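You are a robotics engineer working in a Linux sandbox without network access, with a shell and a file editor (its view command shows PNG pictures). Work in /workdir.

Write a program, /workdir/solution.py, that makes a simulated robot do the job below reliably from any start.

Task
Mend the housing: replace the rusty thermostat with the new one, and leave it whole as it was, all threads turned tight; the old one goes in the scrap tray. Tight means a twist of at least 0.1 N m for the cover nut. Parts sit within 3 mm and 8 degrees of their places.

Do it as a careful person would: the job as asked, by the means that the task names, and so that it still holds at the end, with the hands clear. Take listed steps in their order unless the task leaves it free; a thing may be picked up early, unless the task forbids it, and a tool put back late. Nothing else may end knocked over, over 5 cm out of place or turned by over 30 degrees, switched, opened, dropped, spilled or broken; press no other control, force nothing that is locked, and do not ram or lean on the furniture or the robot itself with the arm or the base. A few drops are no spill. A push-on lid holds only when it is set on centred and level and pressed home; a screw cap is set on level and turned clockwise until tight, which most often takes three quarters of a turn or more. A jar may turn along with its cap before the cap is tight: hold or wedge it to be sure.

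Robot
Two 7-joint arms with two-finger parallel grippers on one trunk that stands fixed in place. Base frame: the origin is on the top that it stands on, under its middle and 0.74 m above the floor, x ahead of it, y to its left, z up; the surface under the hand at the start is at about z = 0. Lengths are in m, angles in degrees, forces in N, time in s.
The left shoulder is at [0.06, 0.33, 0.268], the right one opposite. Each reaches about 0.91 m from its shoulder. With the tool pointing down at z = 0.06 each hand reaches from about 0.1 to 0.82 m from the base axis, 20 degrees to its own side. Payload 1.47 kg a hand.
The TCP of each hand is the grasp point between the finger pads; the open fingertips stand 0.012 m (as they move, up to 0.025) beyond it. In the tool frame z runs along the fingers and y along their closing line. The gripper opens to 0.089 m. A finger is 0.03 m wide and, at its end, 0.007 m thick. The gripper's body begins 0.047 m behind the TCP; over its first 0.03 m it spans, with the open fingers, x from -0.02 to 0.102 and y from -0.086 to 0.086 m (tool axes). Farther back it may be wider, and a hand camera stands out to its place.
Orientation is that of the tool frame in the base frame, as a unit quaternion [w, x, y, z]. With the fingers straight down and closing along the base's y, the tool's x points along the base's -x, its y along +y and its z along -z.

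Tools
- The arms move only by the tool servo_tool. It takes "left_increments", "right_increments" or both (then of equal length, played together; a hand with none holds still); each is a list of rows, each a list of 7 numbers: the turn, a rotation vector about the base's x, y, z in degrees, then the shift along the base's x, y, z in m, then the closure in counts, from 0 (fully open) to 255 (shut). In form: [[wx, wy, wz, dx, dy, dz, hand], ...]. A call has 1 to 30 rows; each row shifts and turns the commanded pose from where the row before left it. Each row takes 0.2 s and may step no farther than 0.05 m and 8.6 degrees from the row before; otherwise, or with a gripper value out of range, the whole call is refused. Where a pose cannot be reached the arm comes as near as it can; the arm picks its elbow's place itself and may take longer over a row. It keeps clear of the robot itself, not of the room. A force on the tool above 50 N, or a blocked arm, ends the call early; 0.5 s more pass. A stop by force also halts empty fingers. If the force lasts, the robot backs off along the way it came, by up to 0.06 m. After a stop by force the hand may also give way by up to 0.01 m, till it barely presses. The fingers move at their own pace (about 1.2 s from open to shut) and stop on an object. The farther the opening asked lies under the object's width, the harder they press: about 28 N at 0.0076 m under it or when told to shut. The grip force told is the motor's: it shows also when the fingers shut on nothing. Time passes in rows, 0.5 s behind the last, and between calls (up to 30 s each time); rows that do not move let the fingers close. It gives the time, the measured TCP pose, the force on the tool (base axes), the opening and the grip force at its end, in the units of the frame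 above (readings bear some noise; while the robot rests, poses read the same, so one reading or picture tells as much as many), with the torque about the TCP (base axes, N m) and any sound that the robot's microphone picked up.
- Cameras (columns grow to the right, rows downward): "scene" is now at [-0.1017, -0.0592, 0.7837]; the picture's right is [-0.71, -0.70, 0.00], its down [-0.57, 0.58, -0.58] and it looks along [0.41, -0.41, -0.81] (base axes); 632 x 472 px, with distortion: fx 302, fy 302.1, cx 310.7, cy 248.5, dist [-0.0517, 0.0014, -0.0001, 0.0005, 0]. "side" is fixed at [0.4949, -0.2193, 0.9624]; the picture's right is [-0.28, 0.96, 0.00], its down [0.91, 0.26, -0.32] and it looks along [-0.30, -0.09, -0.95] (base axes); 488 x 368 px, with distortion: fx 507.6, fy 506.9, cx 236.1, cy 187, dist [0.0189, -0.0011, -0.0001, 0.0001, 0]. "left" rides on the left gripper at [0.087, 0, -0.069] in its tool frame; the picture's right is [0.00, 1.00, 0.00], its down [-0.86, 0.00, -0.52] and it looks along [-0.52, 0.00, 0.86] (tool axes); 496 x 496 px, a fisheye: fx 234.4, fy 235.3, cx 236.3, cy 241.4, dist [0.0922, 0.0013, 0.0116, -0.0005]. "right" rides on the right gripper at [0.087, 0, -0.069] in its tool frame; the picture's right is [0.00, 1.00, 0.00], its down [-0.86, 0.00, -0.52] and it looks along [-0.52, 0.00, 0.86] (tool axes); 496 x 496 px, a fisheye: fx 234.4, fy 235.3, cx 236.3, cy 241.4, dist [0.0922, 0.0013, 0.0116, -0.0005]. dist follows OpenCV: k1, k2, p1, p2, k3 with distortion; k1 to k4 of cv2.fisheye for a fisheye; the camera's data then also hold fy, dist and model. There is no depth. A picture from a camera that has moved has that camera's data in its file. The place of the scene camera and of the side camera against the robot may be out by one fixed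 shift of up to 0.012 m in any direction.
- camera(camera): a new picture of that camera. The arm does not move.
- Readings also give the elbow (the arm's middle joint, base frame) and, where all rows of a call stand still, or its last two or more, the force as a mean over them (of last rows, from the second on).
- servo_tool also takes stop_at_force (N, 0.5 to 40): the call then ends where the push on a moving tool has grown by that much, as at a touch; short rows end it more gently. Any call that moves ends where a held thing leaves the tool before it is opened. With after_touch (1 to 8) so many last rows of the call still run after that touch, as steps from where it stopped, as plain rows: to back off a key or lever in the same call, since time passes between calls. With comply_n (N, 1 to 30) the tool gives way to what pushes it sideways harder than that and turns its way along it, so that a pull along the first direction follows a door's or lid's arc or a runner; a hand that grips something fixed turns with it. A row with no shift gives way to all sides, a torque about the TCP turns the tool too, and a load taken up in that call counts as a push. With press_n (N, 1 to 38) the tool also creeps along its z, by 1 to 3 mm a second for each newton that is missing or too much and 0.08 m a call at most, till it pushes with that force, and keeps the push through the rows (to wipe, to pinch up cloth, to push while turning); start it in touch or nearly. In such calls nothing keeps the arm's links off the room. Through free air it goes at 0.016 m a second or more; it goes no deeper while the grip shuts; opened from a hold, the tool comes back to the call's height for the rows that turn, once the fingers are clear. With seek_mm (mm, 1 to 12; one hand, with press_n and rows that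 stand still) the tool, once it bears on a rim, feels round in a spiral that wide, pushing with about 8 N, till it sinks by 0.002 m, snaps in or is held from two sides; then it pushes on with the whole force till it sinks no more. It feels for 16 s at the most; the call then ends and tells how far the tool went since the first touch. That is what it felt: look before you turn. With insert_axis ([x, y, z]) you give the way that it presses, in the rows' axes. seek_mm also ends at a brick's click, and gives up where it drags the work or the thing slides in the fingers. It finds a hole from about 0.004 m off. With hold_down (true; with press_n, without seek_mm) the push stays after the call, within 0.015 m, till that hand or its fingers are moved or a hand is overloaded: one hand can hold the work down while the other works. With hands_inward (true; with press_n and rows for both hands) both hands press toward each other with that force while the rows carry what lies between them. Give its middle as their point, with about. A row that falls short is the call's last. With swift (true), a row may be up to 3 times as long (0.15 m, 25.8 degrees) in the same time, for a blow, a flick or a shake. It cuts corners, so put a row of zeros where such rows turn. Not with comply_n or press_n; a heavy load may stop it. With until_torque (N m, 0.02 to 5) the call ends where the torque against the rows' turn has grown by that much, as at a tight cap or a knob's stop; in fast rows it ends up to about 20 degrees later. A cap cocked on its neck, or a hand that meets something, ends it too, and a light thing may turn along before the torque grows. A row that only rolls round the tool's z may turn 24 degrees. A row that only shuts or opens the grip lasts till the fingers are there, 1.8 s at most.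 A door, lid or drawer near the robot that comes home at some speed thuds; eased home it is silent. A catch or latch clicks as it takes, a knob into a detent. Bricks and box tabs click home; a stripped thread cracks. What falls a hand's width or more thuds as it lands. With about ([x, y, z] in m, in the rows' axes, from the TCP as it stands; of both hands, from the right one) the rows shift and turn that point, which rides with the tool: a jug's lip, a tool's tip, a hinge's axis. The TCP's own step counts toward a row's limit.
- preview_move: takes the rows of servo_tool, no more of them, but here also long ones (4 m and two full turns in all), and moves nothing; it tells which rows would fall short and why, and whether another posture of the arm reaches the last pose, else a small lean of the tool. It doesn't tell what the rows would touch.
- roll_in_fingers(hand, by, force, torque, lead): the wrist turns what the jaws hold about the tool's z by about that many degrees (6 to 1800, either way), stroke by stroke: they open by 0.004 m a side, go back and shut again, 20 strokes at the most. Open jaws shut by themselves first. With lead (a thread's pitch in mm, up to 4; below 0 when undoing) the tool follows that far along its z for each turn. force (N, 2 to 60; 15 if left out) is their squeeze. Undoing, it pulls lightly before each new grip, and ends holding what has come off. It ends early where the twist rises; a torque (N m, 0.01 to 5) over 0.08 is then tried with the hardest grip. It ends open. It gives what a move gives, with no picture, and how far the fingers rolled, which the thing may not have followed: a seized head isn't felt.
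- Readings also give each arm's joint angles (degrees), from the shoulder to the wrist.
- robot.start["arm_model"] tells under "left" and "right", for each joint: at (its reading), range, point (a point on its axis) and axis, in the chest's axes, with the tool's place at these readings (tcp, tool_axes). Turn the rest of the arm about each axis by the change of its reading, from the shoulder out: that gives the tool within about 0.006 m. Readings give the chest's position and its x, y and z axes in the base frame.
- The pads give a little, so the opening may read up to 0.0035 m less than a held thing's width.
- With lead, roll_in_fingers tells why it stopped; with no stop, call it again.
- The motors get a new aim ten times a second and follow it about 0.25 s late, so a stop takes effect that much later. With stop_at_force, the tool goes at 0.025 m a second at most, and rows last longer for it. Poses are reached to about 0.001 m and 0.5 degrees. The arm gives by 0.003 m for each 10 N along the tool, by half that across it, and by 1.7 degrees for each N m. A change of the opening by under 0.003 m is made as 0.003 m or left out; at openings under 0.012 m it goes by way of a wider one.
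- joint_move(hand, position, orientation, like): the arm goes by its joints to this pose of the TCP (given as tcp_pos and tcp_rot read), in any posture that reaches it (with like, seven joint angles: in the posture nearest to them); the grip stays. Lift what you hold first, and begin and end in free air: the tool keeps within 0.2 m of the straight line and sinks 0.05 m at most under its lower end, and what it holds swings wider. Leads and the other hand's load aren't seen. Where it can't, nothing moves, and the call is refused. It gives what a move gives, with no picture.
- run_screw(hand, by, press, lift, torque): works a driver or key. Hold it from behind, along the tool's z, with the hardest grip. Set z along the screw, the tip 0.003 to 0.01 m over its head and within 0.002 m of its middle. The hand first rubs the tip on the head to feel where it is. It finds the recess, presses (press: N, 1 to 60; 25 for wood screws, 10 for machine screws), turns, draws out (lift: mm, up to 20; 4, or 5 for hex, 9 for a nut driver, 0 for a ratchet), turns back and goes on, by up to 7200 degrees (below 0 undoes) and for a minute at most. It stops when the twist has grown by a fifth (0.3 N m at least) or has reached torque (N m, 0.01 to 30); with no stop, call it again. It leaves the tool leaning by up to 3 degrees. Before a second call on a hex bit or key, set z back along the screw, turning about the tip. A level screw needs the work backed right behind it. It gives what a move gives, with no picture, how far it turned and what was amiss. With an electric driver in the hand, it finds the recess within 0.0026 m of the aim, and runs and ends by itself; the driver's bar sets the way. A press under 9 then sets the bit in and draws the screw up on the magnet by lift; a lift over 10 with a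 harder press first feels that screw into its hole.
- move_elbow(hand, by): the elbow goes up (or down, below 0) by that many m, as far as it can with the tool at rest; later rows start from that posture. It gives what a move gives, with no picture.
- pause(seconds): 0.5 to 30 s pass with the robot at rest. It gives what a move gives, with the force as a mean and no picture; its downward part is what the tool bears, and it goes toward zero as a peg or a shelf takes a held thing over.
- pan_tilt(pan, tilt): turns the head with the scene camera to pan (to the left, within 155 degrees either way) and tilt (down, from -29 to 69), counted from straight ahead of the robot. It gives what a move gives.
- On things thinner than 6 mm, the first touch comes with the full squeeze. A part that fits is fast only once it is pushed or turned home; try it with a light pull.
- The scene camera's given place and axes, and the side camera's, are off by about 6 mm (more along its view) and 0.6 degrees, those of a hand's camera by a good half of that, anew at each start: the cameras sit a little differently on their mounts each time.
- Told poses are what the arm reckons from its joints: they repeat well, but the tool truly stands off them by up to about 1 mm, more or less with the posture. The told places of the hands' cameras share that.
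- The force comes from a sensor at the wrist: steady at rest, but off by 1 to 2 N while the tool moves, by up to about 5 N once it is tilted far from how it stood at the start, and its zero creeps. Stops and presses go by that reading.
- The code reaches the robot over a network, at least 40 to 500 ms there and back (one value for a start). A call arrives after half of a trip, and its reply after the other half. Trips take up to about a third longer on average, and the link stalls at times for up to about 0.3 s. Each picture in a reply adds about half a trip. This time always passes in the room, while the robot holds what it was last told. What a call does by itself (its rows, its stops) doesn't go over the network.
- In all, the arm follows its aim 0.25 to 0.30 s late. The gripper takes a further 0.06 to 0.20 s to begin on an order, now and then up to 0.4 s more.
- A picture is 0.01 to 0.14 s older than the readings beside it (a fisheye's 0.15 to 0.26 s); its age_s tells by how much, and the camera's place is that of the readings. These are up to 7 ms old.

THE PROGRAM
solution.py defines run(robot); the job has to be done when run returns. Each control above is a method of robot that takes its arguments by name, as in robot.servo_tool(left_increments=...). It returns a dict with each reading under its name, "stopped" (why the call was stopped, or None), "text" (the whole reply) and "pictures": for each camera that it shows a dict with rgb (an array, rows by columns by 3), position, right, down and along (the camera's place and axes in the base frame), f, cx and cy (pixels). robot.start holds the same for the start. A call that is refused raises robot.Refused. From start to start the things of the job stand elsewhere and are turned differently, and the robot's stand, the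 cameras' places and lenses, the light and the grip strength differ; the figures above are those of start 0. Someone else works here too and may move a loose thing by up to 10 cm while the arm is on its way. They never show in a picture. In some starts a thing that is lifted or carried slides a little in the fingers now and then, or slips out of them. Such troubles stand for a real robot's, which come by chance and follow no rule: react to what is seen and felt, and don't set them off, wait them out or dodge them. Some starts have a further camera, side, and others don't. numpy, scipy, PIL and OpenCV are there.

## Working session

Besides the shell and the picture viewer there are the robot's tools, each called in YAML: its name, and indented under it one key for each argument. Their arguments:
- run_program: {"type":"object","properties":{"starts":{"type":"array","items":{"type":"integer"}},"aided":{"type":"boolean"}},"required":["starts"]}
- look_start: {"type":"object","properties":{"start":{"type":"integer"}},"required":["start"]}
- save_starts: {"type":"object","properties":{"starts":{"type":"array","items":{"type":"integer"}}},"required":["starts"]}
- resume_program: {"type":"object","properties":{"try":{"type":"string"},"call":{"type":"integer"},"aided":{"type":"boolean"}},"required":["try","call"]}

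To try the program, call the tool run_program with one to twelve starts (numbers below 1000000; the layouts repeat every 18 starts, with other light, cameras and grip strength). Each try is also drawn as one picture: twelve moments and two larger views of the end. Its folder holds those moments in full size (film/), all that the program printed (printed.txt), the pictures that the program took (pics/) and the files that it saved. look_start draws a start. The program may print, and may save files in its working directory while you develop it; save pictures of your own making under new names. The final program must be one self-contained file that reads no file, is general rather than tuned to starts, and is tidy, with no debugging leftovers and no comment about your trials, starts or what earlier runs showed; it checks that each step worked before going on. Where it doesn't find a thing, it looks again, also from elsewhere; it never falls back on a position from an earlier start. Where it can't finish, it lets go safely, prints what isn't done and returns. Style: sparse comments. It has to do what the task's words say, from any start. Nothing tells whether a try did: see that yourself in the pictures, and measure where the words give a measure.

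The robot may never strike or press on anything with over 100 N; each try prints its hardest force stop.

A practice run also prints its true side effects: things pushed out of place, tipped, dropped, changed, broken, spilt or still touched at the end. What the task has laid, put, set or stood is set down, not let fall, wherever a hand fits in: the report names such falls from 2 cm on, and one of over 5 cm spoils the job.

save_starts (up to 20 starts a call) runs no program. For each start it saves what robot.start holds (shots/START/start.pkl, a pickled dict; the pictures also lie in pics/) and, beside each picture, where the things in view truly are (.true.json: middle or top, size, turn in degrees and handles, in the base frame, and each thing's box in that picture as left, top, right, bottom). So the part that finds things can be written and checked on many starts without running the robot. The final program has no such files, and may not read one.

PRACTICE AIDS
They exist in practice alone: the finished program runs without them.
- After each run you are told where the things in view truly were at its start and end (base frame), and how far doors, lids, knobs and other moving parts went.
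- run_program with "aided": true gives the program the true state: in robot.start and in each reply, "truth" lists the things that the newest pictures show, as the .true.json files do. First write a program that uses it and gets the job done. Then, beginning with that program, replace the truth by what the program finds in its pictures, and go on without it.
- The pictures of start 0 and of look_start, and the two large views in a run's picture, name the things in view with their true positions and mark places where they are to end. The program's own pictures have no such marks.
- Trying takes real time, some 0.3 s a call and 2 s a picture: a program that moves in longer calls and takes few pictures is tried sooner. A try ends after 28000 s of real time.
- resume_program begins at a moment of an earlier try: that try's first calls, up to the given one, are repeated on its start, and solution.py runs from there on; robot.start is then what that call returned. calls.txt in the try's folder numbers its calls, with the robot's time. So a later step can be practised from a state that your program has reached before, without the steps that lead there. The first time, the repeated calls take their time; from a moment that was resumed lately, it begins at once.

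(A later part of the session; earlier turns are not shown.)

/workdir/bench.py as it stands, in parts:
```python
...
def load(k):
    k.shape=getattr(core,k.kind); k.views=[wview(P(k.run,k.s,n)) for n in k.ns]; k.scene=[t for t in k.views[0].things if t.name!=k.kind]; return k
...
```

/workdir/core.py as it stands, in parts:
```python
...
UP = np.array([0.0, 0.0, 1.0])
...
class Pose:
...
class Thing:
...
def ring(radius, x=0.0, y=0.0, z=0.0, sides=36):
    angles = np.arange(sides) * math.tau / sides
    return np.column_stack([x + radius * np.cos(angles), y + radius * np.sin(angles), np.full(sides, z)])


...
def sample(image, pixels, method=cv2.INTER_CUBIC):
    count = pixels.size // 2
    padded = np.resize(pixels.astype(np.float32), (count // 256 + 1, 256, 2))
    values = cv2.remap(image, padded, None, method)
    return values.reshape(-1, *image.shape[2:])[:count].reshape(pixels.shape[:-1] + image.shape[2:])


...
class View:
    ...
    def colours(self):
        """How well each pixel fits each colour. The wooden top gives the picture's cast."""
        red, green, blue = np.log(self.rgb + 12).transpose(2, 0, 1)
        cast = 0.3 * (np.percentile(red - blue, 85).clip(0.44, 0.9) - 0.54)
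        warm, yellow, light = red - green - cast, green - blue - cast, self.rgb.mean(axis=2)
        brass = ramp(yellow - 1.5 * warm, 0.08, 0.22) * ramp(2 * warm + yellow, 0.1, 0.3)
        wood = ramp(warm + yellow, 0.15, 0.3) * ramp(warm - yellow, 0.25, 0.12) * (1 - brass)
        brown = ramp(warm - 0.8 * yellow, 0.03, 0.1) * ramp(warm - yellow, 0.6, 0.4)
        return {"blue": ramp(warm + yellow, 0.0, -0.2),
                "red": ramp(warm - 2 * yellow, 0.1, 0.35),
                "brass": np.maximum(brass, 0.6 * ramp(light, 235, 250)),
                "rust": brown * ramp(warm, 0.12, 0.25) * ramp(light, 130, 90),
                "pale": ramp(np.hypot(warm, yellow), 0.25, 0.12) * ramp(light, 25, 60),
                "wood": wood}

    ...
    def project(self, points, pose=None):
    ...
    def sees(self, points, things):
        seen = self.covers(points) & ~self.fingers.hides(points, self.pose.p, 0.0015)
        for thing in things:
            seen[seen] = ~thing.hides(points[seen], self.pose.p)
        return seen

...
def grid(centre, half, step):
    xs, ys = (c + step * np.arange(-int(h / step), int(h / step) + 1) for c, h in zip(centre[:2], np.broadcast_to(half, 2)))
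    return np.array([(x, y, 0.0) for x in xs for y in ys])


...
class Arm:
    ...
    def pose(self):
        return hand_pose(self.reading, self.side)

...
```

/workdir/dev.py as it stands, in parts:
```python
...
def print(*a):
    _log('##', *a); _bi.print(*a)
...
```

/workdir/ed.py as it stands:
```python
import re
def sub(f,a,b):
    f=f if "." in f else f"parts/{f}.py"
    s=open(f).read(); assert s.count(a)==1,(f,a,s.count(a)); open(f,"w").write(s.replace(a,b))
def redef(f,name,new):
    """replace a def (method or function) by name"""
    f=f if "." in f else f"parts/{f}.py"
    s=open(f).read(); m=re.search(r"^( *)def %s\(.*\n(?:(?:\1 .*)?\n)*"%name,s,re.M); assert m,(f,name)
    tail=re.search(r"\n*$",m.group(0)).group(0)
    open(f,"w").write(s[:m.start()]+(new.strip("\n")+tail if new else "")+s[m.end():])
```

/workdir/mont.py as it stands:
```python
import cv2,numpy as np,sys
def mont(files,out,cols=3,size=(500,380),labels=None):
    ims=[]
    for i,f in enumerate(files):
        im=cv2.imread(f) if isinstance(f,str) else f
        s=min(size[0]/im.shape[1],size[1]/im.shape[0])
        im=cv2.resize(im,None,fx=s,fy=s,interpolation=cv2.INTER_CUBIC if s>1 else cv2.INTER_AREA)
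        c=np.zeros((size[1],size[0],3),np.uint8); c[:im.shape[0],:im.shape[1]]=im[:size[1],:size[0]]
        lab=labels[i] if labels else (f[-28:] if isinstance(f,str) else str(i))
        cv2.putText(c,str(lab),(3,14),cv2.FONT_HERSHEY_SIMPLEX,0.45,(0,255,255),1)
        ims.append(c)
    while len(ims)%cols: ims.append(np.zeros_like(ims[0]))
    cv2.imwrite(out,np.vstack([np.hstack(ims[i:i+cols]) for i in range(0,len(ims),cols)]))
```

```bash
cd /workdir && awk '/^892 /{on=1} on' runs/023_start111/log.txt | grep -v preview | head -30 | cut -c1-260; awk '/^893 /{on=1} on' runs/023_start111/log.txt | grep preview | sed 's/^[0-9]* //' | cut -c1-200 | sort | uniq -c | sort -rn | head; grep ' T old' runs/023_start111/log.txt | tail -2; ls runs/023_start111 | head -5; cat runs/023_start111/printed.txt | tail -20 | cut -c1-200
```

```text
892 camera right
>> recognise rusty thermostat [ -16.9  -352.63   13.56] 47.515 0.0
>> recognise rusty thermostat [  39.24 -371.19   -1.08] 133.016 0.0
>> lead [ -32. -561.   26.]
893 servo r n1 g0  t 2150.2 [-0.1523, -0.282, 0.1131] yaw -28.7 tilt 0.3 F [-0.5, 0.3, -0.9] Tz 0.02 w 0.0887 0.1 j [126, -62, 48, 171, 45, 68, -19] 
895 servo r n30 g0  t 2153.3 [-0.0351, -0.1287, 0.1338] yaw -96.2 tilt 0.2 F [-0.3, 0.4, -0.6] Tz 0.01 w 0.0887 0.0 j [82, -56, 36, 169, 33, 65, 5] right hand out of reach, approached as far as the arm can: row 10 (row 10: the arm would meet the robot's body; 
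896 servo r n17 g0  t 2157.9 [-0.359, -0.3075, 0.134] yaw 134.7 tilt 0.0 F [-0.3, 0.3, -0.8] Tz 0.02 w 0.0887 0.0 j [80, -70, 79, 130, 68, 86, 174] 
897 pause r  {'seconds': 0.5} t 2159.2 [-0.3592, -0.308, 0.1339] yaw 134.7 tilt 0.1 F [0.0, 0.0, -0.6] Tz 0.02 w 0.0887 0.0 j [80, -70, 79, 130, 68, 86, 174] 
898 camera right
>> TROUBLE the right hand finds no way
## Trying to find the rusty thermostat: the right hand finds no way
1001 pause r  {'seconds': 0.5} t 2199.5 [-0.3592, -0.308, 0.134] yaw 134.7 tilt 0.1 F [-0.3, -0.1, -1.0] Tz 0.01 w 0.0887 0.0 j [80, -70, 79, 130, 68, 86, 174] 
1002 servo r n11 g0 {'stop_at_force': 10} t 2202.5 [-0.3594, -0.3083, 0.1837] yaw 134.7 tilt 0.1 F [-0.5, 0.0, -0.8] Tz 0.0 w 0.0887 0.1 j [80, -68, 72, 126, 62, 91, 175] 
>> STEP find the rusty thermostat
1003 servo r n1 g0  t 2203.5 [-0.3593, -0.3083, 0.1835] yaw 134.7 tilt 0.1 F [-0.7, 0.3, -0.8] Tz 0.0 w 0.0887 0.0 j [80, -68, 72, 126, 62, 91, 175] 
>> TROUBLE the right hand finds no way
## Trying to find the rusty thermostat: the right hand finds no way
1174 pause r  {'seconds': 0.5} t 2259.7 [-0.3593, -0.3083, 0.1835] yaw 134.7 tilt 0.1 F [-0.6, -0.1, -0.9] Tz 0.01 w 0.0887 0.0 j [80, -68, 72, 126, 62, 91, 175] 
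>> STEP find the rusty thermostat
1175 servo r n1 g0  t 2260.7 [-0.3593, -0.3083, 0.1835] yaw 134.7 tilt 0.1 F [-0.6, -0.1, -0.8] Tz 0.01 w 0.0887 0.0 j [80, -68, 72, 126, 62, 91, 175] 
>> TROUBLE the right hand finds no way
## Trying to find the rusty thermostat: the right hand finds no way
1346 pause r  {'seconds': 0.5} t 2317.2 [-0.3593, -0.3083, 0.1835] yaw 134.7 tilt 0.1 F [-0.6, 0.0, -1.0] Tz 0.0 w 0.0887 0.0 j [80, -68, 72, 126, 62, 91, 175] 
>> STEP find the rusty thermostat
1347 servo r n1 g0  t 2318.2 [-0.3593, -0.3083, 0.1835] yaw 134.7 tilt 0.1 F [-0.4, 0.0, -0.9] Tz 0.0 w 0.0887 0.0 j [80, -68, 72, 126, 62, 91, 175] 
>> TROUBLE the right hand finds no way
## Trying to find the rusty thermostat: the right hand finds no way
1518 pause r  {'seconds': 0.5} t 2374.8 [-0.3593, -0.3083, 0.1835] yaw 134.7 tilt 0.1 F [-0.4, -0.1, -0.8] Tz 0.01 w 0.0887 0.1 j [80, -68, 72, 126, 62, 91, 175] 
>> STEP find the rusty thermostat
## Stopped: could not find the rusty thermostat
     12 preview right right hand would fall short: row 6, 7, 8, 9, 10, 11, 12, 13, 14, 15, 16 (row 6: the arm would meet the robot's body; short by 0.084 m and 12.0 degrees; another posture of
     12 preview right right hand would fall short: row 5, 6, 7, 8, 9, 10, 11, 12, 13, 14, 15 (row 5: the arm would meet the robot's body; short by 0.063 m and 9.0 degrees; another posture of t
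     12 preview right right hand would fall short: row 5, 6, 7, 8, 9, 10, 11, 12, 13, 14, 15 (row 5: the arm would meet the robot's body; short by 0.061 m and 9.0 degrees; another posture of t
     12 preview right right hand would fall short: row 5, 6, 7, 8, 9, 10, 11, 12, 13, 14, 15 (row 5: the arm would meet the robot's body; short by 0.033 m and 5.0 degrees; another posture of t
      9 preview right right hand would fall short: row 6, 7, 8, 9, 10, 11, 12, 13, 14, 15, 16, 17, 18, 19 (row 6: the arm would meet the robot's body; short by 0.084 m and 12.0 degrees; anothe
      9 preview right right hand would fall short: row 6, 7, 8, 9, 10, 11, 12, 13, 14, 15, 16, 17, 18 (row 6: the arm would meet the robot's body; short by 0.084 m and 12.0 degrees; another po
      9 preview right right hand would fall short: row 6, 7, 8, 9, 10, 11, 12, 13, 14, 15, 16, 17 (row 6: the arm would meet the robot's body; short by 0.084 m and 12.0 degrees; another postur
      9 preview right right hand would fall short: row 6, 7, 8, 9, 10, 11, 12, 13, 14 (row 6: the arm would meet the robot's body; short by 0.084 m and 12.0 degrees; another posture of the arm
      9 preview right right hand would fall short: row 6, 7, 8, 9, 10, 11, 12, 13 (row 6: the arm would meet the robot's body; short by 0.084 m and 12.0 degrees; another posture of the arm rea
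      9 preview right right hand would fall short: row 5, 6, 7, 8, 9, 10, 11, 12, 13, 14, 15, 16, 17, 18 (row 5: the arm would meet the robot's body; short by 0.063 m and 9.0 degrees; another 
      T old (0.328, -0.253, 0.138) -83.0 20
      T old (0.55, -0.245, 0.023) -98.0 65
calls.txt
film
film.png
log.txt
p007.pkl
Trying to take the cover off: forced drop
Trying to put the rusty thermostat in the scrap tray: forced drop
Trying to put the rusty thermostat in the scrap tray: no hand can get at the rusty thermostat
Trying to put the rusty thermostat in the scrap tray: no hand can get at the rusty thermostat
Trying to find the rusty thermostat: the right hand finds no way
Trying to find the rusty thermostat: the right hand finds no way
Trying to find the rusty thermostat: the right hand finds no way
Trying to find the rusty thermostat: the right hand finds no way
Stopped: could not find the rusty thermostat
Stopped: the right hand finds no way
Not done: find the rusty thermostat; put the rusty thermostat in the scrap tray; seat the new thermostat; put the cover back on; put a nut back on and turn it tight; put a nut back on and turn it tigh
```

View /workdir/runs/023_start111/film.png

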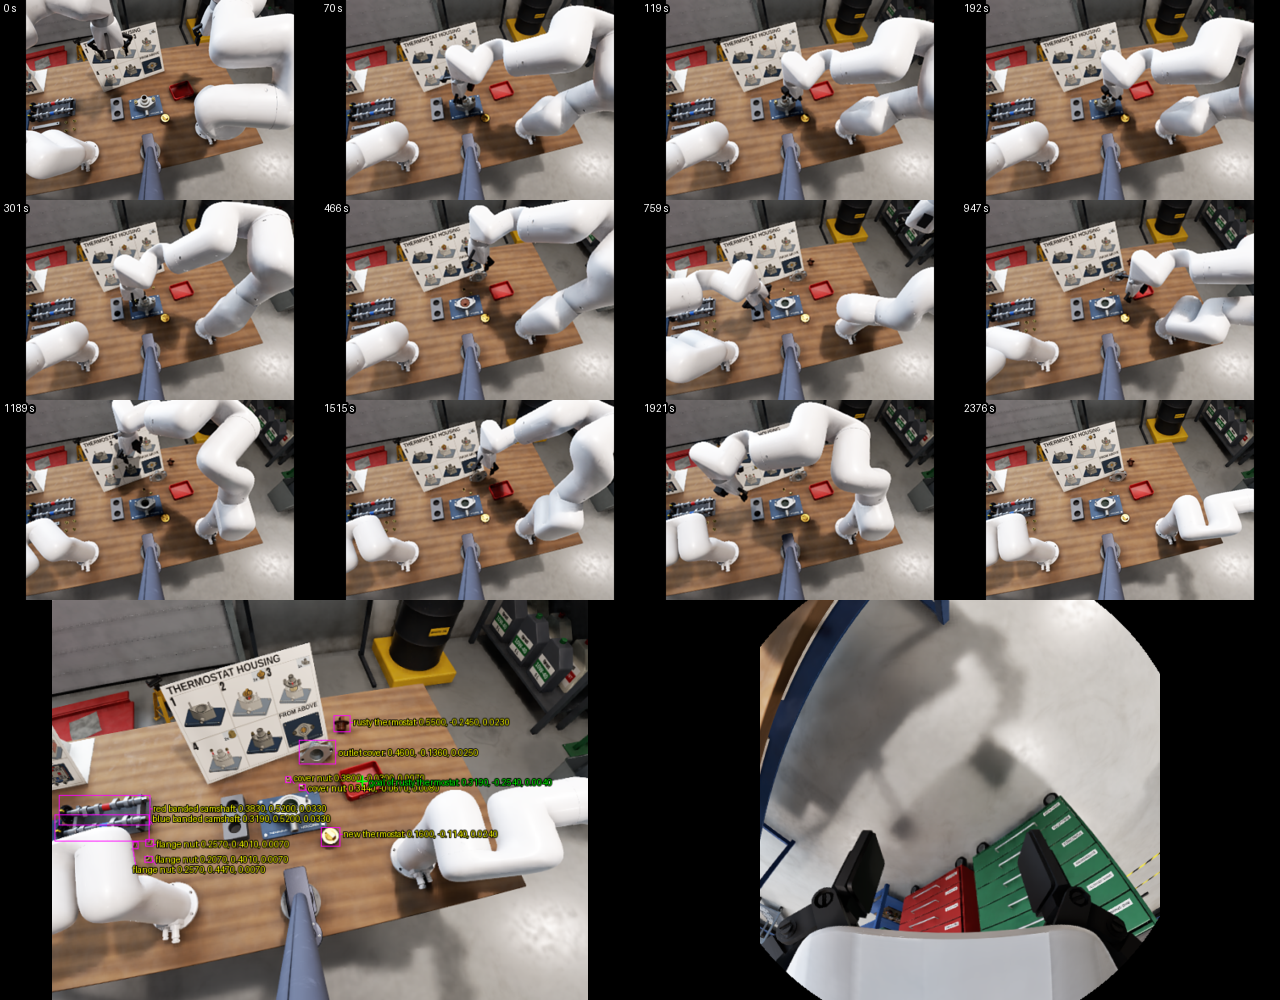

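```bash
cd /workdir && cat /tmp/bash_jobs.1000/fe7549b7291a/stdout | tail; cat > tmp/bn.py <<'E'
import sys; sys.path.insert(0,'/workdir')
import pickle,numpy as np
B=pickle.load(open('tmp/bench.pkl','rb'))
def show(f,verbose=False):
    pos=[];neg=[];bad=[]
    for k in B:
        R=[r for r in k.R if r[2]>-.004 and r[3]>.25]
        if not R: 
            if np.linalg.norm(k.at-k.c)<.02: bad.append((k,None))
            continue
        r=max(R,key=f)
        if np.linalg.norm(k.at-k.c)<.02:
            ok=r[4]<.004 and r[5]<10
            (pos if ok else bad).append((k,r))
        else: neg.append((k,r))
    return pos,bad,neg
pos,bad,neg=show(lambda r:r[0]+.15*r[1])
for kind in('OLD','NEW','COVER'):
    print(kind)
    print(' pos',' '.join('%.2f/%.2f'%r[:2] for k,r in sorted(pos,key=lambda x:x[1][0]) if k.kind==kind))
    print(' neg',' '.join('%.2f/%.2f'%r[:2] for k,r in sorted(neg,key=lambda x:-x[1][0]) if k.kind==kind))
    for k,r in bad:
        if k.kind==kind:
            good=[q for q in k.R if q[4]<.004 and q[5]<10]
            print(' bad',k.run,k.s,k.ns,k.c,k.tilt,r and np.round(r[:6],3), good and np.round(max(good,key=lambda q:q[0])[:6],3))
E
python3 tmp/bn.py
```

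```text
267 89 56
OLD
 pos 0.56/0.95 0.58/0.87 0.59/0.89 0.59/0.78 0.59/0.92 0.59/0.90 0.59/0.48 0.60/0.40 0.61/0.74 0.61/0.89 0.61/0.76 0.64/0.52 0.65/0.55 0.65/0.60 0.65/0.90 0.65/0.51 0.66/0.57 0.66/0.74 0.67/0.41 0.69/0.38 0.69/0.81 0.73/0.95 0.73/0.91 0.73/0.74 0.73/0.64 0.74/0.73 0.75/0.65 0.75/0.81 0.75/0.92 0.77/0.17 0.78/0.93 0.79/0.51
 neg 0.70/0.00 0.64/0.19 0.49/0.00 0.35/0.03 0.30/0.07
NEW
 pos 0.56/0.58 0.57/0.55 0.58/0.50 0.59/0.81 0.60/0.56 0.60/0.64 0.64/0.42 0.64/0.44 0.66/0.33 0.68/0.59 0.68/0.59 0.69/0.95 0.70/0.73 0.70/0.95 0.74/0.95 0.74/0.81 0.75/0.82 0.75/0.81 0.77/0.94 0.84/0.94 0.85/0.95 0.86/0.89 0.86/0.95 0.87/0.95 0.88/0.93
 neg 0.64/0.00 0.63/0.03 0.62/0.00 0.58/0.00 0.57/0.01 0.56/0.01 0.54/0.03 0.53/0.01 0.52/0.00 0.51/0.02 0.49/0.00 0.48/0.01 0.47/0.00 0.47/0.00 0.47/0.00 0.46/0.00 0.46/0.00 0.45/0.00 0.44/0.00 0.44/0.03 0.44/0.01 0.44/0.00 0.42/0.00
COVER
 pos 0.66/0.83 0.66/0.85 0.68/0.76 0.68/0.78 0.68/0.74 0.68/0.76 0.68/0.81 0.69/0.75 0.69/0.77 0.69/0.91 0.70/0.87 0.70/0.68 0.70/0.79 0.70/0.77 0.70/0.92 0.70/0.76 0.71/0.83 0.71/0.79 0.72/0.79 0.72/0.83 0.72/0.86 0.73/0.86 0.73/0.79 0.74/0.74 0.76/0.89 0.76/0.86 0.76/0.84 0.77/0.88 0.77/0.87 0.78/0.87 0.79/0.58 0.80/0.78
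 neg 
```

```bash
cd /workdir && cat wv.py nutv.py | head -60; cat >> tmp/bn.py <<'E'
if __name__=='__main__':
  from bench import *
  ims=[]
  for k,r in [x for x in pos if x[1][1]<.42]+[x for x in neg if x[1][1]>.1]:
    print(k.run,k.s,k.ns,k.kind,k.c,k.tilt,np.round(r[:2],2)); load(k)
    row=[]
    for v in k.views:
        c=v.project(Pose(r[6],r[7])(k.shape.centre)); im=cv2.getRectSubPix(v.rgb,(110,110),tuple(map(float,c)))
        m=cv2.getRectSubPix(v.colours[list(k.shape.colours)[0]].astype(np.float32),(110,110),tuple(map(float,c)))
        row+= [im,np.dstack([m*255]*3)]
    ims.append(np.hstack((row+[row[0]*0]*6)[:6]))
  cv2.imwrite('tmp/a.png',cv2.resize(np.vstack(ims)[...,::-1],None,fx=1.6,fy=1.6))
E
python3 tmp/bn.py | tail -8
```

```text
from data import *
from dims import overlay
from mont import mont
import core
def wview(f):
    """view with the mount and world known to the program when it was taken"""
    d=rec(f); w=d['world']; v=view(d,Pose(*w['mount']))
    v.things=[Thing(getattr(core,n),Pose(p,R)) for n,p,R,l in w['things']]
    for t,(n,p,R,l) in zip(v.things,w['things']): t.name=n; t.held=l
    v.get=lambda n:[t for t in v.things if t.name==n]
    return v
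def P(run,s,n): return f'runs/{run:03d}_start{s}/p{n:03d}.pkl'
def allp(run,s): return sorted(glob.glob(f'runs/{run:03d}_start{s}/p*.pkl'),key=lambda f:int(f.split('/p')[-1][:-4]))
import os; os.environ['OMP_NUM_THREADS']='1'; os.environ['OPENBLAS_NUM_THREADS']='1'
from wv import *
import re
def locs(run,s,name='nut'):
    """(call number, located centre, yaw, alike) of each locate"""
    n=None
    for l in open(f'runs/{run:03d}_start{s}/log.txt'):
        m=re.match(r'(\d+) camera',l)
        if m: n=int(m[1])
        m=re.match(r'>> locate %s[^\[]*\[(.*?)\] yaw (\S+) .* alike ([\d.]+)'%name,l)
        if m: yield n,np.array(m[1].split(),float)/1e3,float(m[2]),float(m[3])
def starts(run): return [int(d.split('start')[1]) for d in sorted(glob.glob(f'runs/{run:03d}_start*'))]
 neg 
22 8 [520, 524, 528] OLD [0.411 0.18  0.024] 0.0 [0.77 0.17]
23 110 [473, 481, 485] OLD [ 0.178 -0.231  0.028] 0.0 [0.69 0.38]
23 112 [407, 411, 415] NEW [ 0.336 -0.079  0.026] 82.0 [0.66 0.33]
23 113 [371, 375, 379] OLD [ 0.115 -0.213  0.024] 0.0 [0.6 0.4]
23 114 [560, 564, 568] NEW [ 0.328 -0.287  0.023] 65.0 [0.64 0.42]
23 116 [787, 791, 795] OLD [ 0.116 -0.023  0.024] 0.0 [0.67 0.41]
23 111 [549, 553, 557] OLD [ 0.55  -0.245  0.023] 65.0 [0.64 0.19][ WARN:0@1.085] global loadsave.cpp:1063 imwrite_ Unsupported depth image for selected encoder is fallbacked to CV_8U.
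```

View /workdir/tmp/a.png

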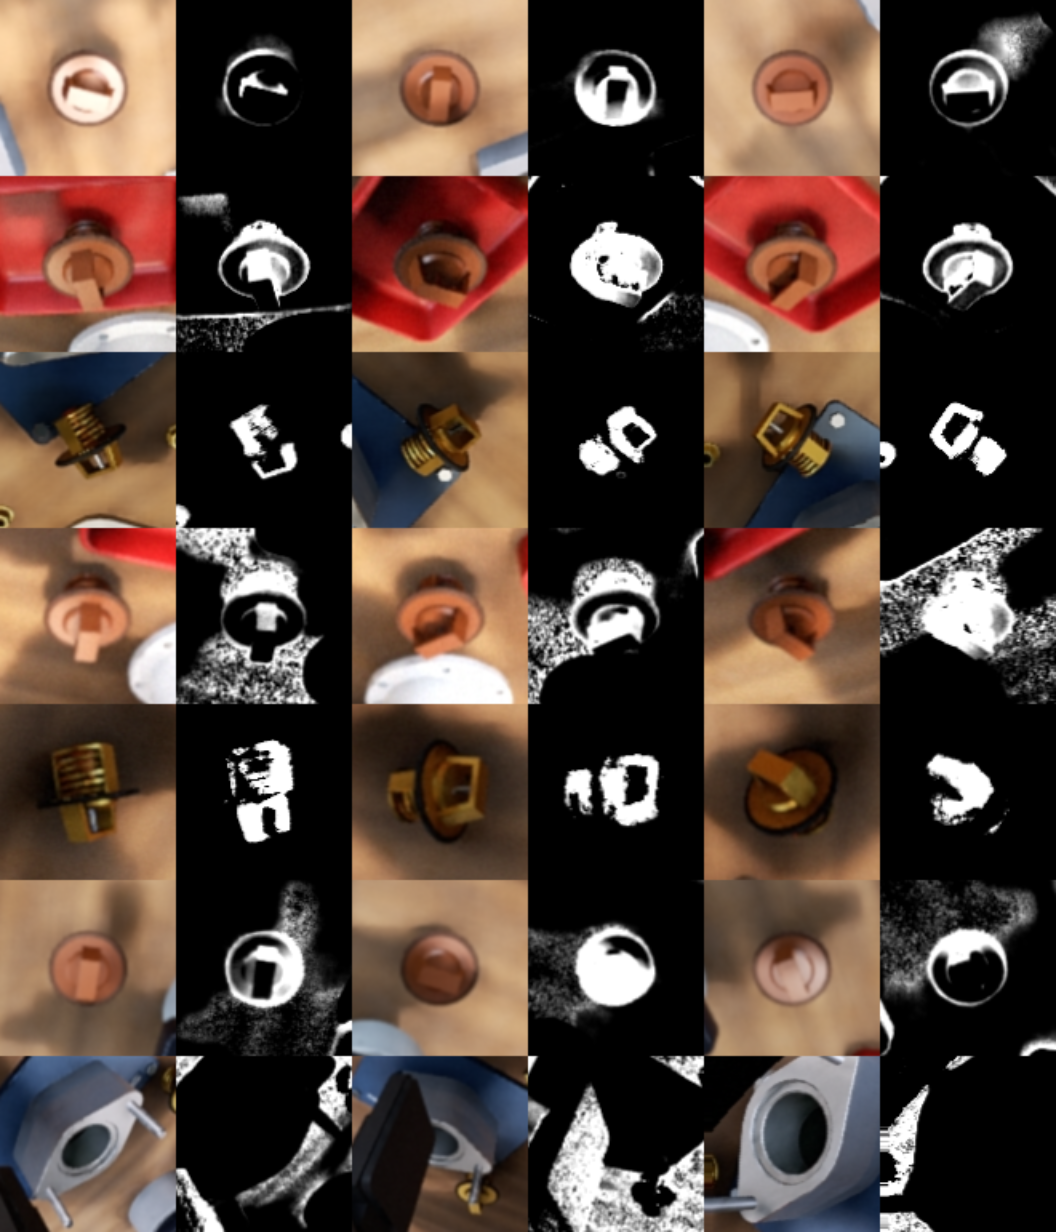

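```bash
cd /workdir && cat > tmp/rust.py <<'E'
import sys; sys.path.insert(0,'/workdir')
from bench import *
sys.path.insert(0,'tmp')
from bn import pos
def feats(v,px):
    red, green, blue = np.log(v.rgb + 12).transpose(2, 0, 1)
    cast = 0.3 * (np.percentile(red - blue, 85).clip(0.44, 0.9) - 0.54)
    F=np.dstack([red-green-cast,green-blue-cast,v.rgb.mean(2)]).astype(np.float32)
    return sample(F,px,cv2.INTER_LINEAR)
A=[];W=[];T=[]
rng=np.random.default_rng(0)
for k,r in pos:
    if k.kind!='OLD': continue
    load(k); t=Thing(k.shape,Pose(r[6],r[7]))
    for v in k.views:
        p=t.pose(np.vstack([ring(.018,z=.029),ring(.01,z=.035),ring(.012,z=.015)])); p=p[v.sees(p,k.scene)]
        A.append(feats(v,v.project(p)))
        g=grid(k.c,.15,.02); g=g[(g[:,0]>.1)&(g[:,0]<.5)&(abs(g[:,1])<.25)]; g=g[v.sees(g,k.scene+[t])]
        W.append(feats(v,v.project(g)))
        tr_=v.get('TRAY')[0]; g=tr_.pose(grid((0,0),(.06,.045),.015)+.034*UP); g=g[v.sees(g,[t])]
        T.append(feats(v,v.project(g)))
A,W,T=map(np.vstack,(A,W,T)); pickle.dump((A,W,T),open('tmp/rust.pkl','wb'))
ims=[]
for lo,hi in((0,35),(35,60),(60,90),(90,130),(130,180),(180,256)):
    im=np.full((400,400,3),255,np.uint8)
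    for x in np.arange(0,1.3,.2): cv2.line(im,(int(50+x*250),0),(int(50+x*250),400),(220,220,220)); cv2.line(im,(0,int(350-x*250)),(400,int(350-x*250)),(220,220,220))
    for D,c in((W,(0,160,0)),(T,(255,0,0)),(A,(0,0,255))):
        for w,y,l in D[(D[:,2]>=lo)&(D[:,2]<hi)]: cv2.circle(im,(int(50+w*250),int(350-y*250)),1,c,-1)
    cv2.putText(im,f'{lo}-{hi}',(5,20),0,.6,(0,0,0)); ims.append(im)
cv2.imwrite('tmp/a.png',np.vstack([np.hstack(ims[:3]),np.hstack(ims[3:])]))
E
timeout 500 python3 tmp/rust.py | tail -1
```

```text
 neg 
```

View /workdir/tmp/a.png

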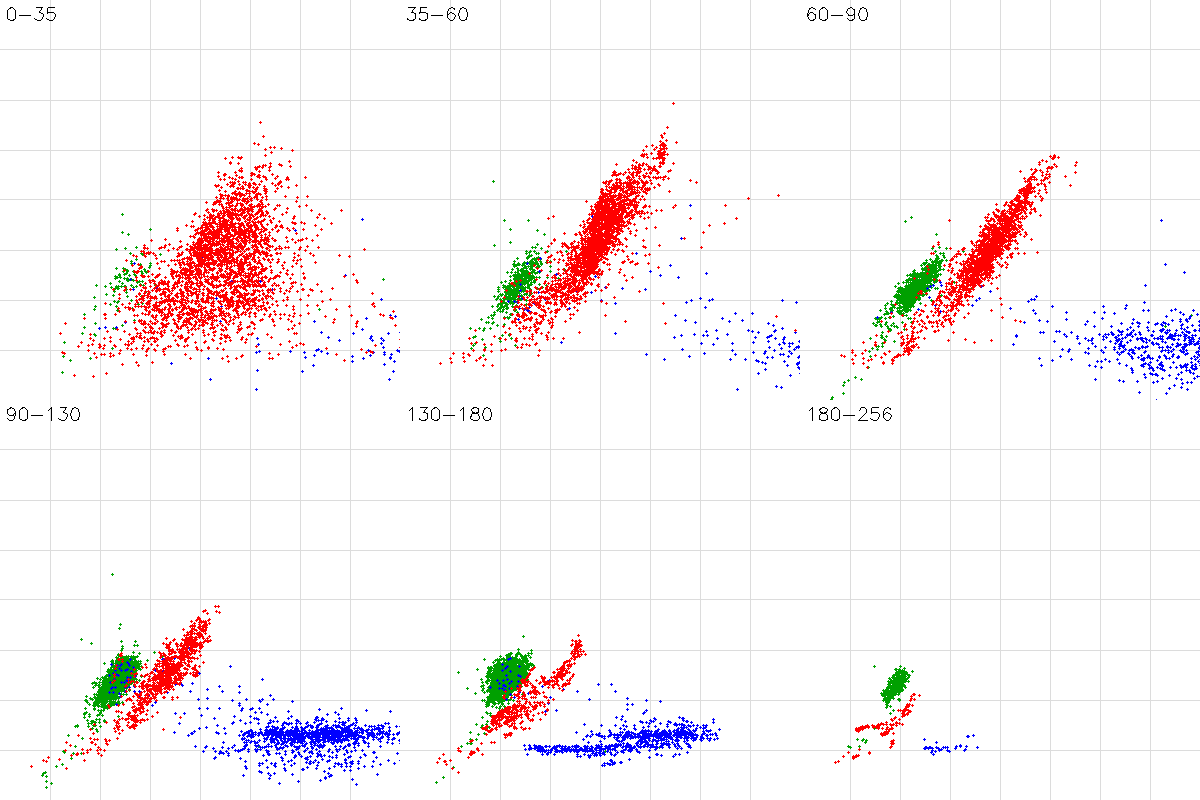

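```bash
cd /workdir && python3 - <<'E'
import pickle,numpy as np
ramp=lambda v,a,b:np.clip((v-a)/(b-a),0,1)
D=pickle.load(open('tmp/rust.pkl','rb'))
old=lambda w,y,l:ramp(w-.8*y,.03,.1)*ramp(w-y,.6,.4)*ramp(w,.12,.25)*ramp(l,130,90)
new=lambda w,y,l:ramp(w-.8*y+l/1500,.15,.22)*ramp(w-y+l/400,.75,.6)*ramp(w,.08,.18)
for f in(old,new): print([round(f(*d.T).mean(),3) for d in D])
from ed import *
sub('10_view','''        brown = ramp(warm - 0.8 * yellow, 0.03, 0.1) * ramp(warm - yellow, 0.6, 0.4)
''','''        brown = ramp(warm - 0.8 * yellow + light / 1500, 0.15, 0.22) * ramp(warm, 0.08, 0.18)
''')
sub('10_view','brown * ramp(warm, 0.12, 0.25) * ramp(light, 130, 90)','brown * ramp(warm - yellow + light / 400, 0.75, 0.6)')
E
cat tmp/lead2.py | head -40; cat drops.py
```

```text
[np.float32(0.781), np.float32(0.154), np.float32(0.023)]
[np.float32(0.896), np.float32(0.022), np.float32(0.026)]
import sys; sys.path.insert(0,'/workdir'); sys.path.insert(0,'/workdir/tmp')
from lead1 import *
def prep(k):
    load(k); colour,=k.shape.colours
    return k.id,k.c,k.at,k.shape.radius,*(x.astype(np.float16) for x in(tint(colour,k.wide,k.scene),tint(colour,firsts(k.run,k.s),[])))
def ev(a):
    sub,dog,dist,zs,sg=a; R=[];E=[]
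    P=SPACE.reshape(-1,3)
    for id,c,at,r,g,b in DATA:
        g=(g.astype(np.float32)-sub*b.astype(np.float32)).clip(0); s=sg*r/np.array([.006,.006,.008])
        G=ndimage.gaussian_filter(g,s,mode='nearest')
        if dog: G=G-dog*ndimage.gaussian_filter(G,s*[3,3,0])
        G=G.ravel()/(1+(apart(P,at)/dist)**2+(P[:,2]/zs)**2)
        for i in range(10):
            p=P[G.argmax()]
            if apart(p,c)<.03: E.append(abs(p-c).max()); break
            G[apart(P,p)<.05]=-1
        else: i=10
        R.append(i)
    R=np.array(R); big=np.array(['NUT' not in d[0] for d in DATA])
    return a,''.join('%x'%x for x in R[big]),''.join('%x'%x for x in R[~big]),R[big].sum(),R[~big].sum(),np.percentile(E,[50,90,100]).round(3)
if __name__=='__main__':
    with Pool(2) as p: DATA=list(p.imap(prep,cases()))
    with Pool(2) as p:
        for l in p.imap(ev,itertools.product((0,.5,.8),(0,.5,.9),(.3,),(.15,),(.2,.3))): print(*l,flush=True)
import os; os.environ['OMP_NUM_THREADS']='1'; os.environ['OPENBLAS_NUM_THREADS']='1'
from wv import *
import time,sys,types
cv2.setNumThreads(1)
SH={'nut':'NUT','cover':'COVER','rusty thermostat':'OLD','new thermostat':'NEW'}
def num(f): return int(f.split('/p')[-1][:-4])
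@functools.lru_cache(1)
def firsts(run,s):
    vs=[]
    for f in allp(run,s):
        v=wview(f)
        if v.things: break
        vs.append(v)
    cf=f'tmp/first_{run}_{s}.pkl'
    if not os.path.exists(cf):
        H=wview(allp(run,s)[len(vs)+4]).get('HOUSING')[0].pose; M={}
        for side in('left','right'):
            cs=[copy.copy(v) for v in vs if v.rec['side']==side]
            fit(closed_housing(H),cs,[],SLIDING,MOUNT_PLAY,reaches=WIDE); M[side]=(cs[0].mount.p,cs[0].mount.R)
        pickle.dump(M,open(cf,'wb'))
    M=pickle.load(open(cf,'rb'))
    for v in vs: v.pose=v.told@Pose(*M[v.rec['side']])
    return vs
def cases(runs=(20,)):
    out=[]
    for run in runs:
      for d in sorted(glob.glob(f'runs/{run:03d}_start*')):
        s=int(d.split('start')[1])
        if (run,s)==(20,32): continue
        for l in open(d+'/log.txt'):
            if l.startswith('>> CASE ('):
                name,n0,n1,n2,c,yaw,tilt,at=eval(l[8:])
                out.append(types.SimpleNamespace(run=run,s=s,name=name,shape=getattr(core,SH[name]),n=(n0,n1,n2),c=np.array(c),yaw=yaw,tilt=tilt,at=np.array(at),id=f'{s}:{SH[name]}{n0}'))
    return out
def load(k):
    k.shape=getattr(core,SH[k.name])
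    fs=allp(k.run,k.s)
    k.wide=[wview(f) for f in fs if k.n[0]<num(f)<=k.n[1]]; k.close=[wview(f) for f in fs if k.n[1]<num(f)<=k.n[2]]
    v=k.close[0] if k.close else k.wide[0]
    me=min(v.get(SH[k.name]),key=lambda t:np.linalg.norm(t.centre-k.c))
    k.scene=[t for t in v.things if t is not me]
    return k
```

```bash
cd /workdir && grep -h TROUBLE runs/02[23]_start*/log.txt | sed 's/rusty thermostat\|new thermostat\|cover/X/' | cut -c1-90 | sort | uniq -c | sort -rn; for d in $(grep -l 'fell short' runs/02[23]_start*/log.txt); do echo $d; grep -B3 -A3 'TROUBLE.*fell short' $d | cut -c1-330; done; cat tmp/resc3.py; cat tmp/resc1.py
```

```text
     39 >> TROUBLE forced drop
     17 >> TROUBLE no hand can get at the X
     12 >> TROUBLE the X is not where it was
      7 >> TROUBLE the fingers did not get hold of the X
      6 >> TROUBLE the right hand finds no way
      5 >> TROUBLE the fingers met something at the X
      4 >> TROUBLE the X did not come up
      3 >> TROUBLE the nut is not where it was
      3 >> TROUBLE the hand has no room at the X
      2 >> TROUBLE the right hand fell short
      2 >> TROUBLE the fingers did not get hold of the nut
      1 >> TROUBLE the nut does not sit right
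      1 >> TROUBLE stopped in row 9 (left hand): the held thing left the tool; the commanded pose 
      1 >> TROUBLE stopped in row 13 (right hand): the held thing left the tool; the commanded pos
      1 >> TROUBLE no hand has room to turn the nut
runs/023_start116/log.txt
>> STEP find the rusty thermostat
471 preview right every row is in reach
472 servo r n30 g140  t 702.8 [0.3033, -0.5766, 0.3854] yaw 135.1 tilt 0.2 F [0.2, 0.3, 0.7] Tz 0.01 w 0.04 0.0 j [-124, 67, 136, 109, -47, 119, 52] 
>> TROUBLE the right hand fell short
## Trying to find the rusty thermostat: the right hand fell short
473 pause r  {'seconds': 0.5} t 704.0 [0.3036, -0.5764, 0.3855] yaw 135.1 tilt 0.1 F [0.1, 0.3, 0.6] Tz 0.0 w 0.04 0.0 j [-124, 66, 136, 109, -47, 119, 52] 
>> STEP find the rusty thermostat
runs/023_start119/log.txt
424 camera right
425 preview right every row is in reach
426 servo r n16 g76  t 730.9 [0.3445, -0.2984, 0.1239] yaw 176.8 tilt 31.2 F [-0.4, 0.0, -0.8] Tz 0.01 w 0.0619 0.1 j [41, -68, -54, 181, -84, 48, 62] right hand out of reach, approached as far as the arm can: row 15 (row 15: the arm would meet the robot's body; short by 0.024 m and 0.0 degrees)
>> TROUBLE the right hand fell short
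## Trying to put the rusty thermostat in the scrap tray: the right hand fell short
427 pause r  {'seconds': 0.5} t 732.0 [0.3447, -0.2986, 0.124] yaw 176.8 tilt 31.2 F [-0.4, 0.0, -0.8] Tz 0.01 w 0.0619 0.0 j [41, -67, -54, 181, -84, 48, 62] 
428 servo r n11 g76 {'stop_at_force': 10} t 734.9 [0.3187, -0.298, 0.1668] yaw 176.6 tilt 31.2 F [-0.2, -0.1, -0.9] Tz 0.02 w 0.0619 0.0 j [66, -113, -52, 181, -81, 100, 62] 
import sys; sys.path.insert(0,'/workdir'); sys.path.insert(0,'/workdir/tmp')
from resc1 import *
ims=[]
for run,s in ((23,117),(23,123)):
    v=wview(allp(run,s)[-1]); j=Job(Rb())
    j.things=[t for t in v.things if t.name!='COVER']
    p=Part('c',COVER,v.get('COVER')[0].pose,False); j.parts=[p]
    C=collections.Counter()
    for g,d in p.makeshift_grips():
        h=Thing(hand_shape(round(g.width+.003,3)),p.pose@g); H=Thing(hand_shape(round(g.opening,3)),p.pose@g)
        if h.pose.tilt>=STEEPEST: continue
        C['self' if h.meets(p,0) else 'foot' if H.foot<.0005 else '+'.join(t.name for t in j.things if H.meets(t,.002))]+=1
    print(round(p.pose.tilt),(p.centre*1e3).round(1),round(p.foot*1e3,1),dict(C))
    ims+=[overlay(wview(f),v.things,p.centre,170,1) for f in allp(run,s)[-2:]]
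cv2.imwrite('tmp/a.png',np.hstack(ims))
import sys; sys.path.insert(0,'/workdir')
from drops import *
from multiprocessing import Pool
PP=pickle.load(open('tmp/poses.pkl','rb'))
class Done(Exception): pass
class Rb:
    class Refused(Exception): pass
    start={s+'_tcp_pos':[.3,y,.38] for s,y in(('left',.58),('right',-.58))}|{s+'_tcp_rot':[0,0,1,0] for s in('left','right')}|{s+'_grip_width':.0888 for s in('left','right')}
    def preview_move(s,**k): return {}
LOG=[]
core.note=lambda *a:LOG.append(a)
def one(k):
    load(k); j=Job(Rb()); LOG.clear(); t0=time.time()
    j.things=[t for t in k.scene if t.name in('HOUSING','TRAY','RACK','LEAFLET')]; j.housing=j.things[0]
    p=Part(k.name,k.shape,Pose(*PP[k.id]),False); fit([p],k.close,k.scene,LOOSE); j.parts=[p]
    for v in firsts(k.run,k.s): j.bare|=v.sees(TABLE,[])&(sample(v.colours['wood'],v.project(TABLE))>.5)
    def use(a): j.arm=a
    j.use=use
    def carry(*a): raise Done
    j.carry=carry
    r=j.plan(p,p.grips,spun(j.housing.pose@flat(z=.11),180),j.arms)
    if r: out=f'regular, hand tilt {(p.pose@r[0]).tilt:.0f}'
    else:
        try: j.rescue(p)
        except Done: out=str(LOG[-1][3:])
        except Trouble: out='FAIL '+str(LOG[-1][3:])
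    return f'{k.id:12} tilt {k.tilt:3} {k.c} {j.arm.side[0]} {out} t{time.time()-t0:.0f}'
if __name__=='__main__':
    with Pool(2) as p:
        for l in p.imap(one,cases()): print(l,flush=True)
```

```bash
cd /workdir && for p in 'room to turn' 'sit right' 'hold of the nut'; do for d in $(grep -l "$p" runs/02[23]_start*/log.txt); do echo $d; grep -v 'preview' $d | grep -B6 -A1 -m1 "TROUBLE.*$p" | sed 's/ j \[[^]]*\]//' | cut -c1-200; done; done
```

```text
runs/022_start108/log.txt
46 servo l n16 g0  t 94.1 [0.2612, -0.3198, 0.1599] yaw -142.7 tilt 0.0 F [-0.2, 0.2, 0.1] Tz -0.01 w 0.0889 0.0 
47 pause l  {'seconds': 0.5} t 95.2 [0.2612, -0.3198, 0.1597] yaw -142.7 tilt 0.0 F [-0.3, 0.1, 0.0] Tz -0.02 w 0.0889 0.2 
48 camera left
50 servo l n10 g0  t 98.5 [0.2606, -0.3198, 0.1593] yaw 157.0 tilt 0.2 F [-0.6, 0.3, 0.0] Tz -0.01 w 0.0889 0.1 
51 pause l  {'seconds': 0.5} t 99.6 [0.2608, -0.3199, 0.1595] yaw 157.2 tilt 0.2 F [-0.3, 0.1, 0.1] Tz -0.01 w 0.0889 0.1 
52 camera left
>> TROUBLE no hand has room to turn the nut
## Trying to take a nut off: no hand has room to turn the nut
runs/022_start107/log.txt
601 servo r n1 g186  t 924.3 [0.2602, 0.0278, 0.1193] yaw -11.3 tilt 0.2 F [-0.1, 1.1, -1.1] Tz 0.0 w 0.0243 0.0 
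602 servo r n11 g186 {'stop_at_force': 8} t 927.1 [0.2603, 0.0279, 0.169] yaw -11.3 tilt 0.3 F [0.2, 1.2, -1.4] Tz -0.01 w 0.0243 0.3 
603 pause r  {'seconds': 0.5} t 928.2 [0.2601, 0.0277, 0.1685] yaw -11.3 tilt 0.2 F [0.2, 1.2, -1.3] Tz -0.01 w 0.0243 0.1 
604 camera right
>> locate nut [257.28  27.78  98.5 ] yaw 4.008 tilt 0.0 moved [-3.03 -0.28  0.  ] alike 0.433 col [0.71]
>> seated nut [-0.4   3.12  0.  ] -85.747
>> TROUBLE the nut does not sit right
## Trying to put a nut back on and turn it tight: the nut does not sit right
runs/022_start14/log.txt
>> locate nut [ 321.27 -150.66    6.5 ] yaw 148.377 tilt 0.0 moved [ 0.18 -0.32  0.  ] alike 0.672 col [0.71]
437 servo l n1 g186  t 715.3 [0.321, -0.151, 0.0587] yaw 148.1 tilt 0.0 F [0.4, 0.4, -0.3] Tz 0.01 w 0.0245 0.0 
      T nut (0.35, -0.159, 0.007) -2.0 0
438 servo l n11 g186 {'stop_at_force': 5} t 718.2 [0.3207, -0.1503, 0.0276] yaw 148.1 tilt 0.0 F [0.4, 0.6, 0.1] Tz 0.0 w 0.0245 0.0 
      T nut (0.399, -0.171, 0.007) -2.0 0
439 servo l n1 g255  t 719.6 [0.3217, -0.151, 0.0274] yaw 148.1 tilt 0.0 F [0.1, 0.5, 0.4] Tz 0.0 w 0.0 23.3 
>> TROUBLE the fingers did not get hold of the nut
## Trying to put a nut back on and turn it tight: the fingers did not get hold of the nut
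runs/023_start110/log.txt
894 servo r n8 g255 {'until_torque': 0.08} t 1682.8 [0.2593, 0.0286, 0.1207] yaw 173.3 tilt 0.4 F [-6.3, -4.0, 6.9] Tz 0.02 w 0.0129 27.6 
      T nut (0.26, 0.028, 0.1) 83.0 0
895 servo r n1 g186  t 1684.5 [0.2593, 0.0285, 0.1206] yaw 173.3 tilt 0.5 F [-0.3, 0.0, 0.1] Tz 0.01 w 0.0244 0.0 
896 servo r n8 g186  t 1687.0 [0.2616, 0.0288, 0.1185] yaw -6.8 tilt 0.2 F [-0.3, 0.1, 0.0] Tz 0.02 w 0.0244 0.1 
897 servo r n1 g255  t 1688.7 [0.2614, 0.0284, 0.1184] yaw -7.0 tilt 0.3 F [-0.5, -2.3, 0.2] Tz 0.0 w 0.017 28.3 
898 pause r  {'seconds': 0.5} t 1690.0 [0.2614, 0.0284, 0.1184] yaw -7.0 tilt 0.3 F [-0.6, -2.5, 0.1] Tz 0.01 w 0.017 27.6 
>> TROUBLE the fingers did not get hold of the nut
## Trying to put a nut back on and turn it tight: the fingers did not get hold of the nut
```

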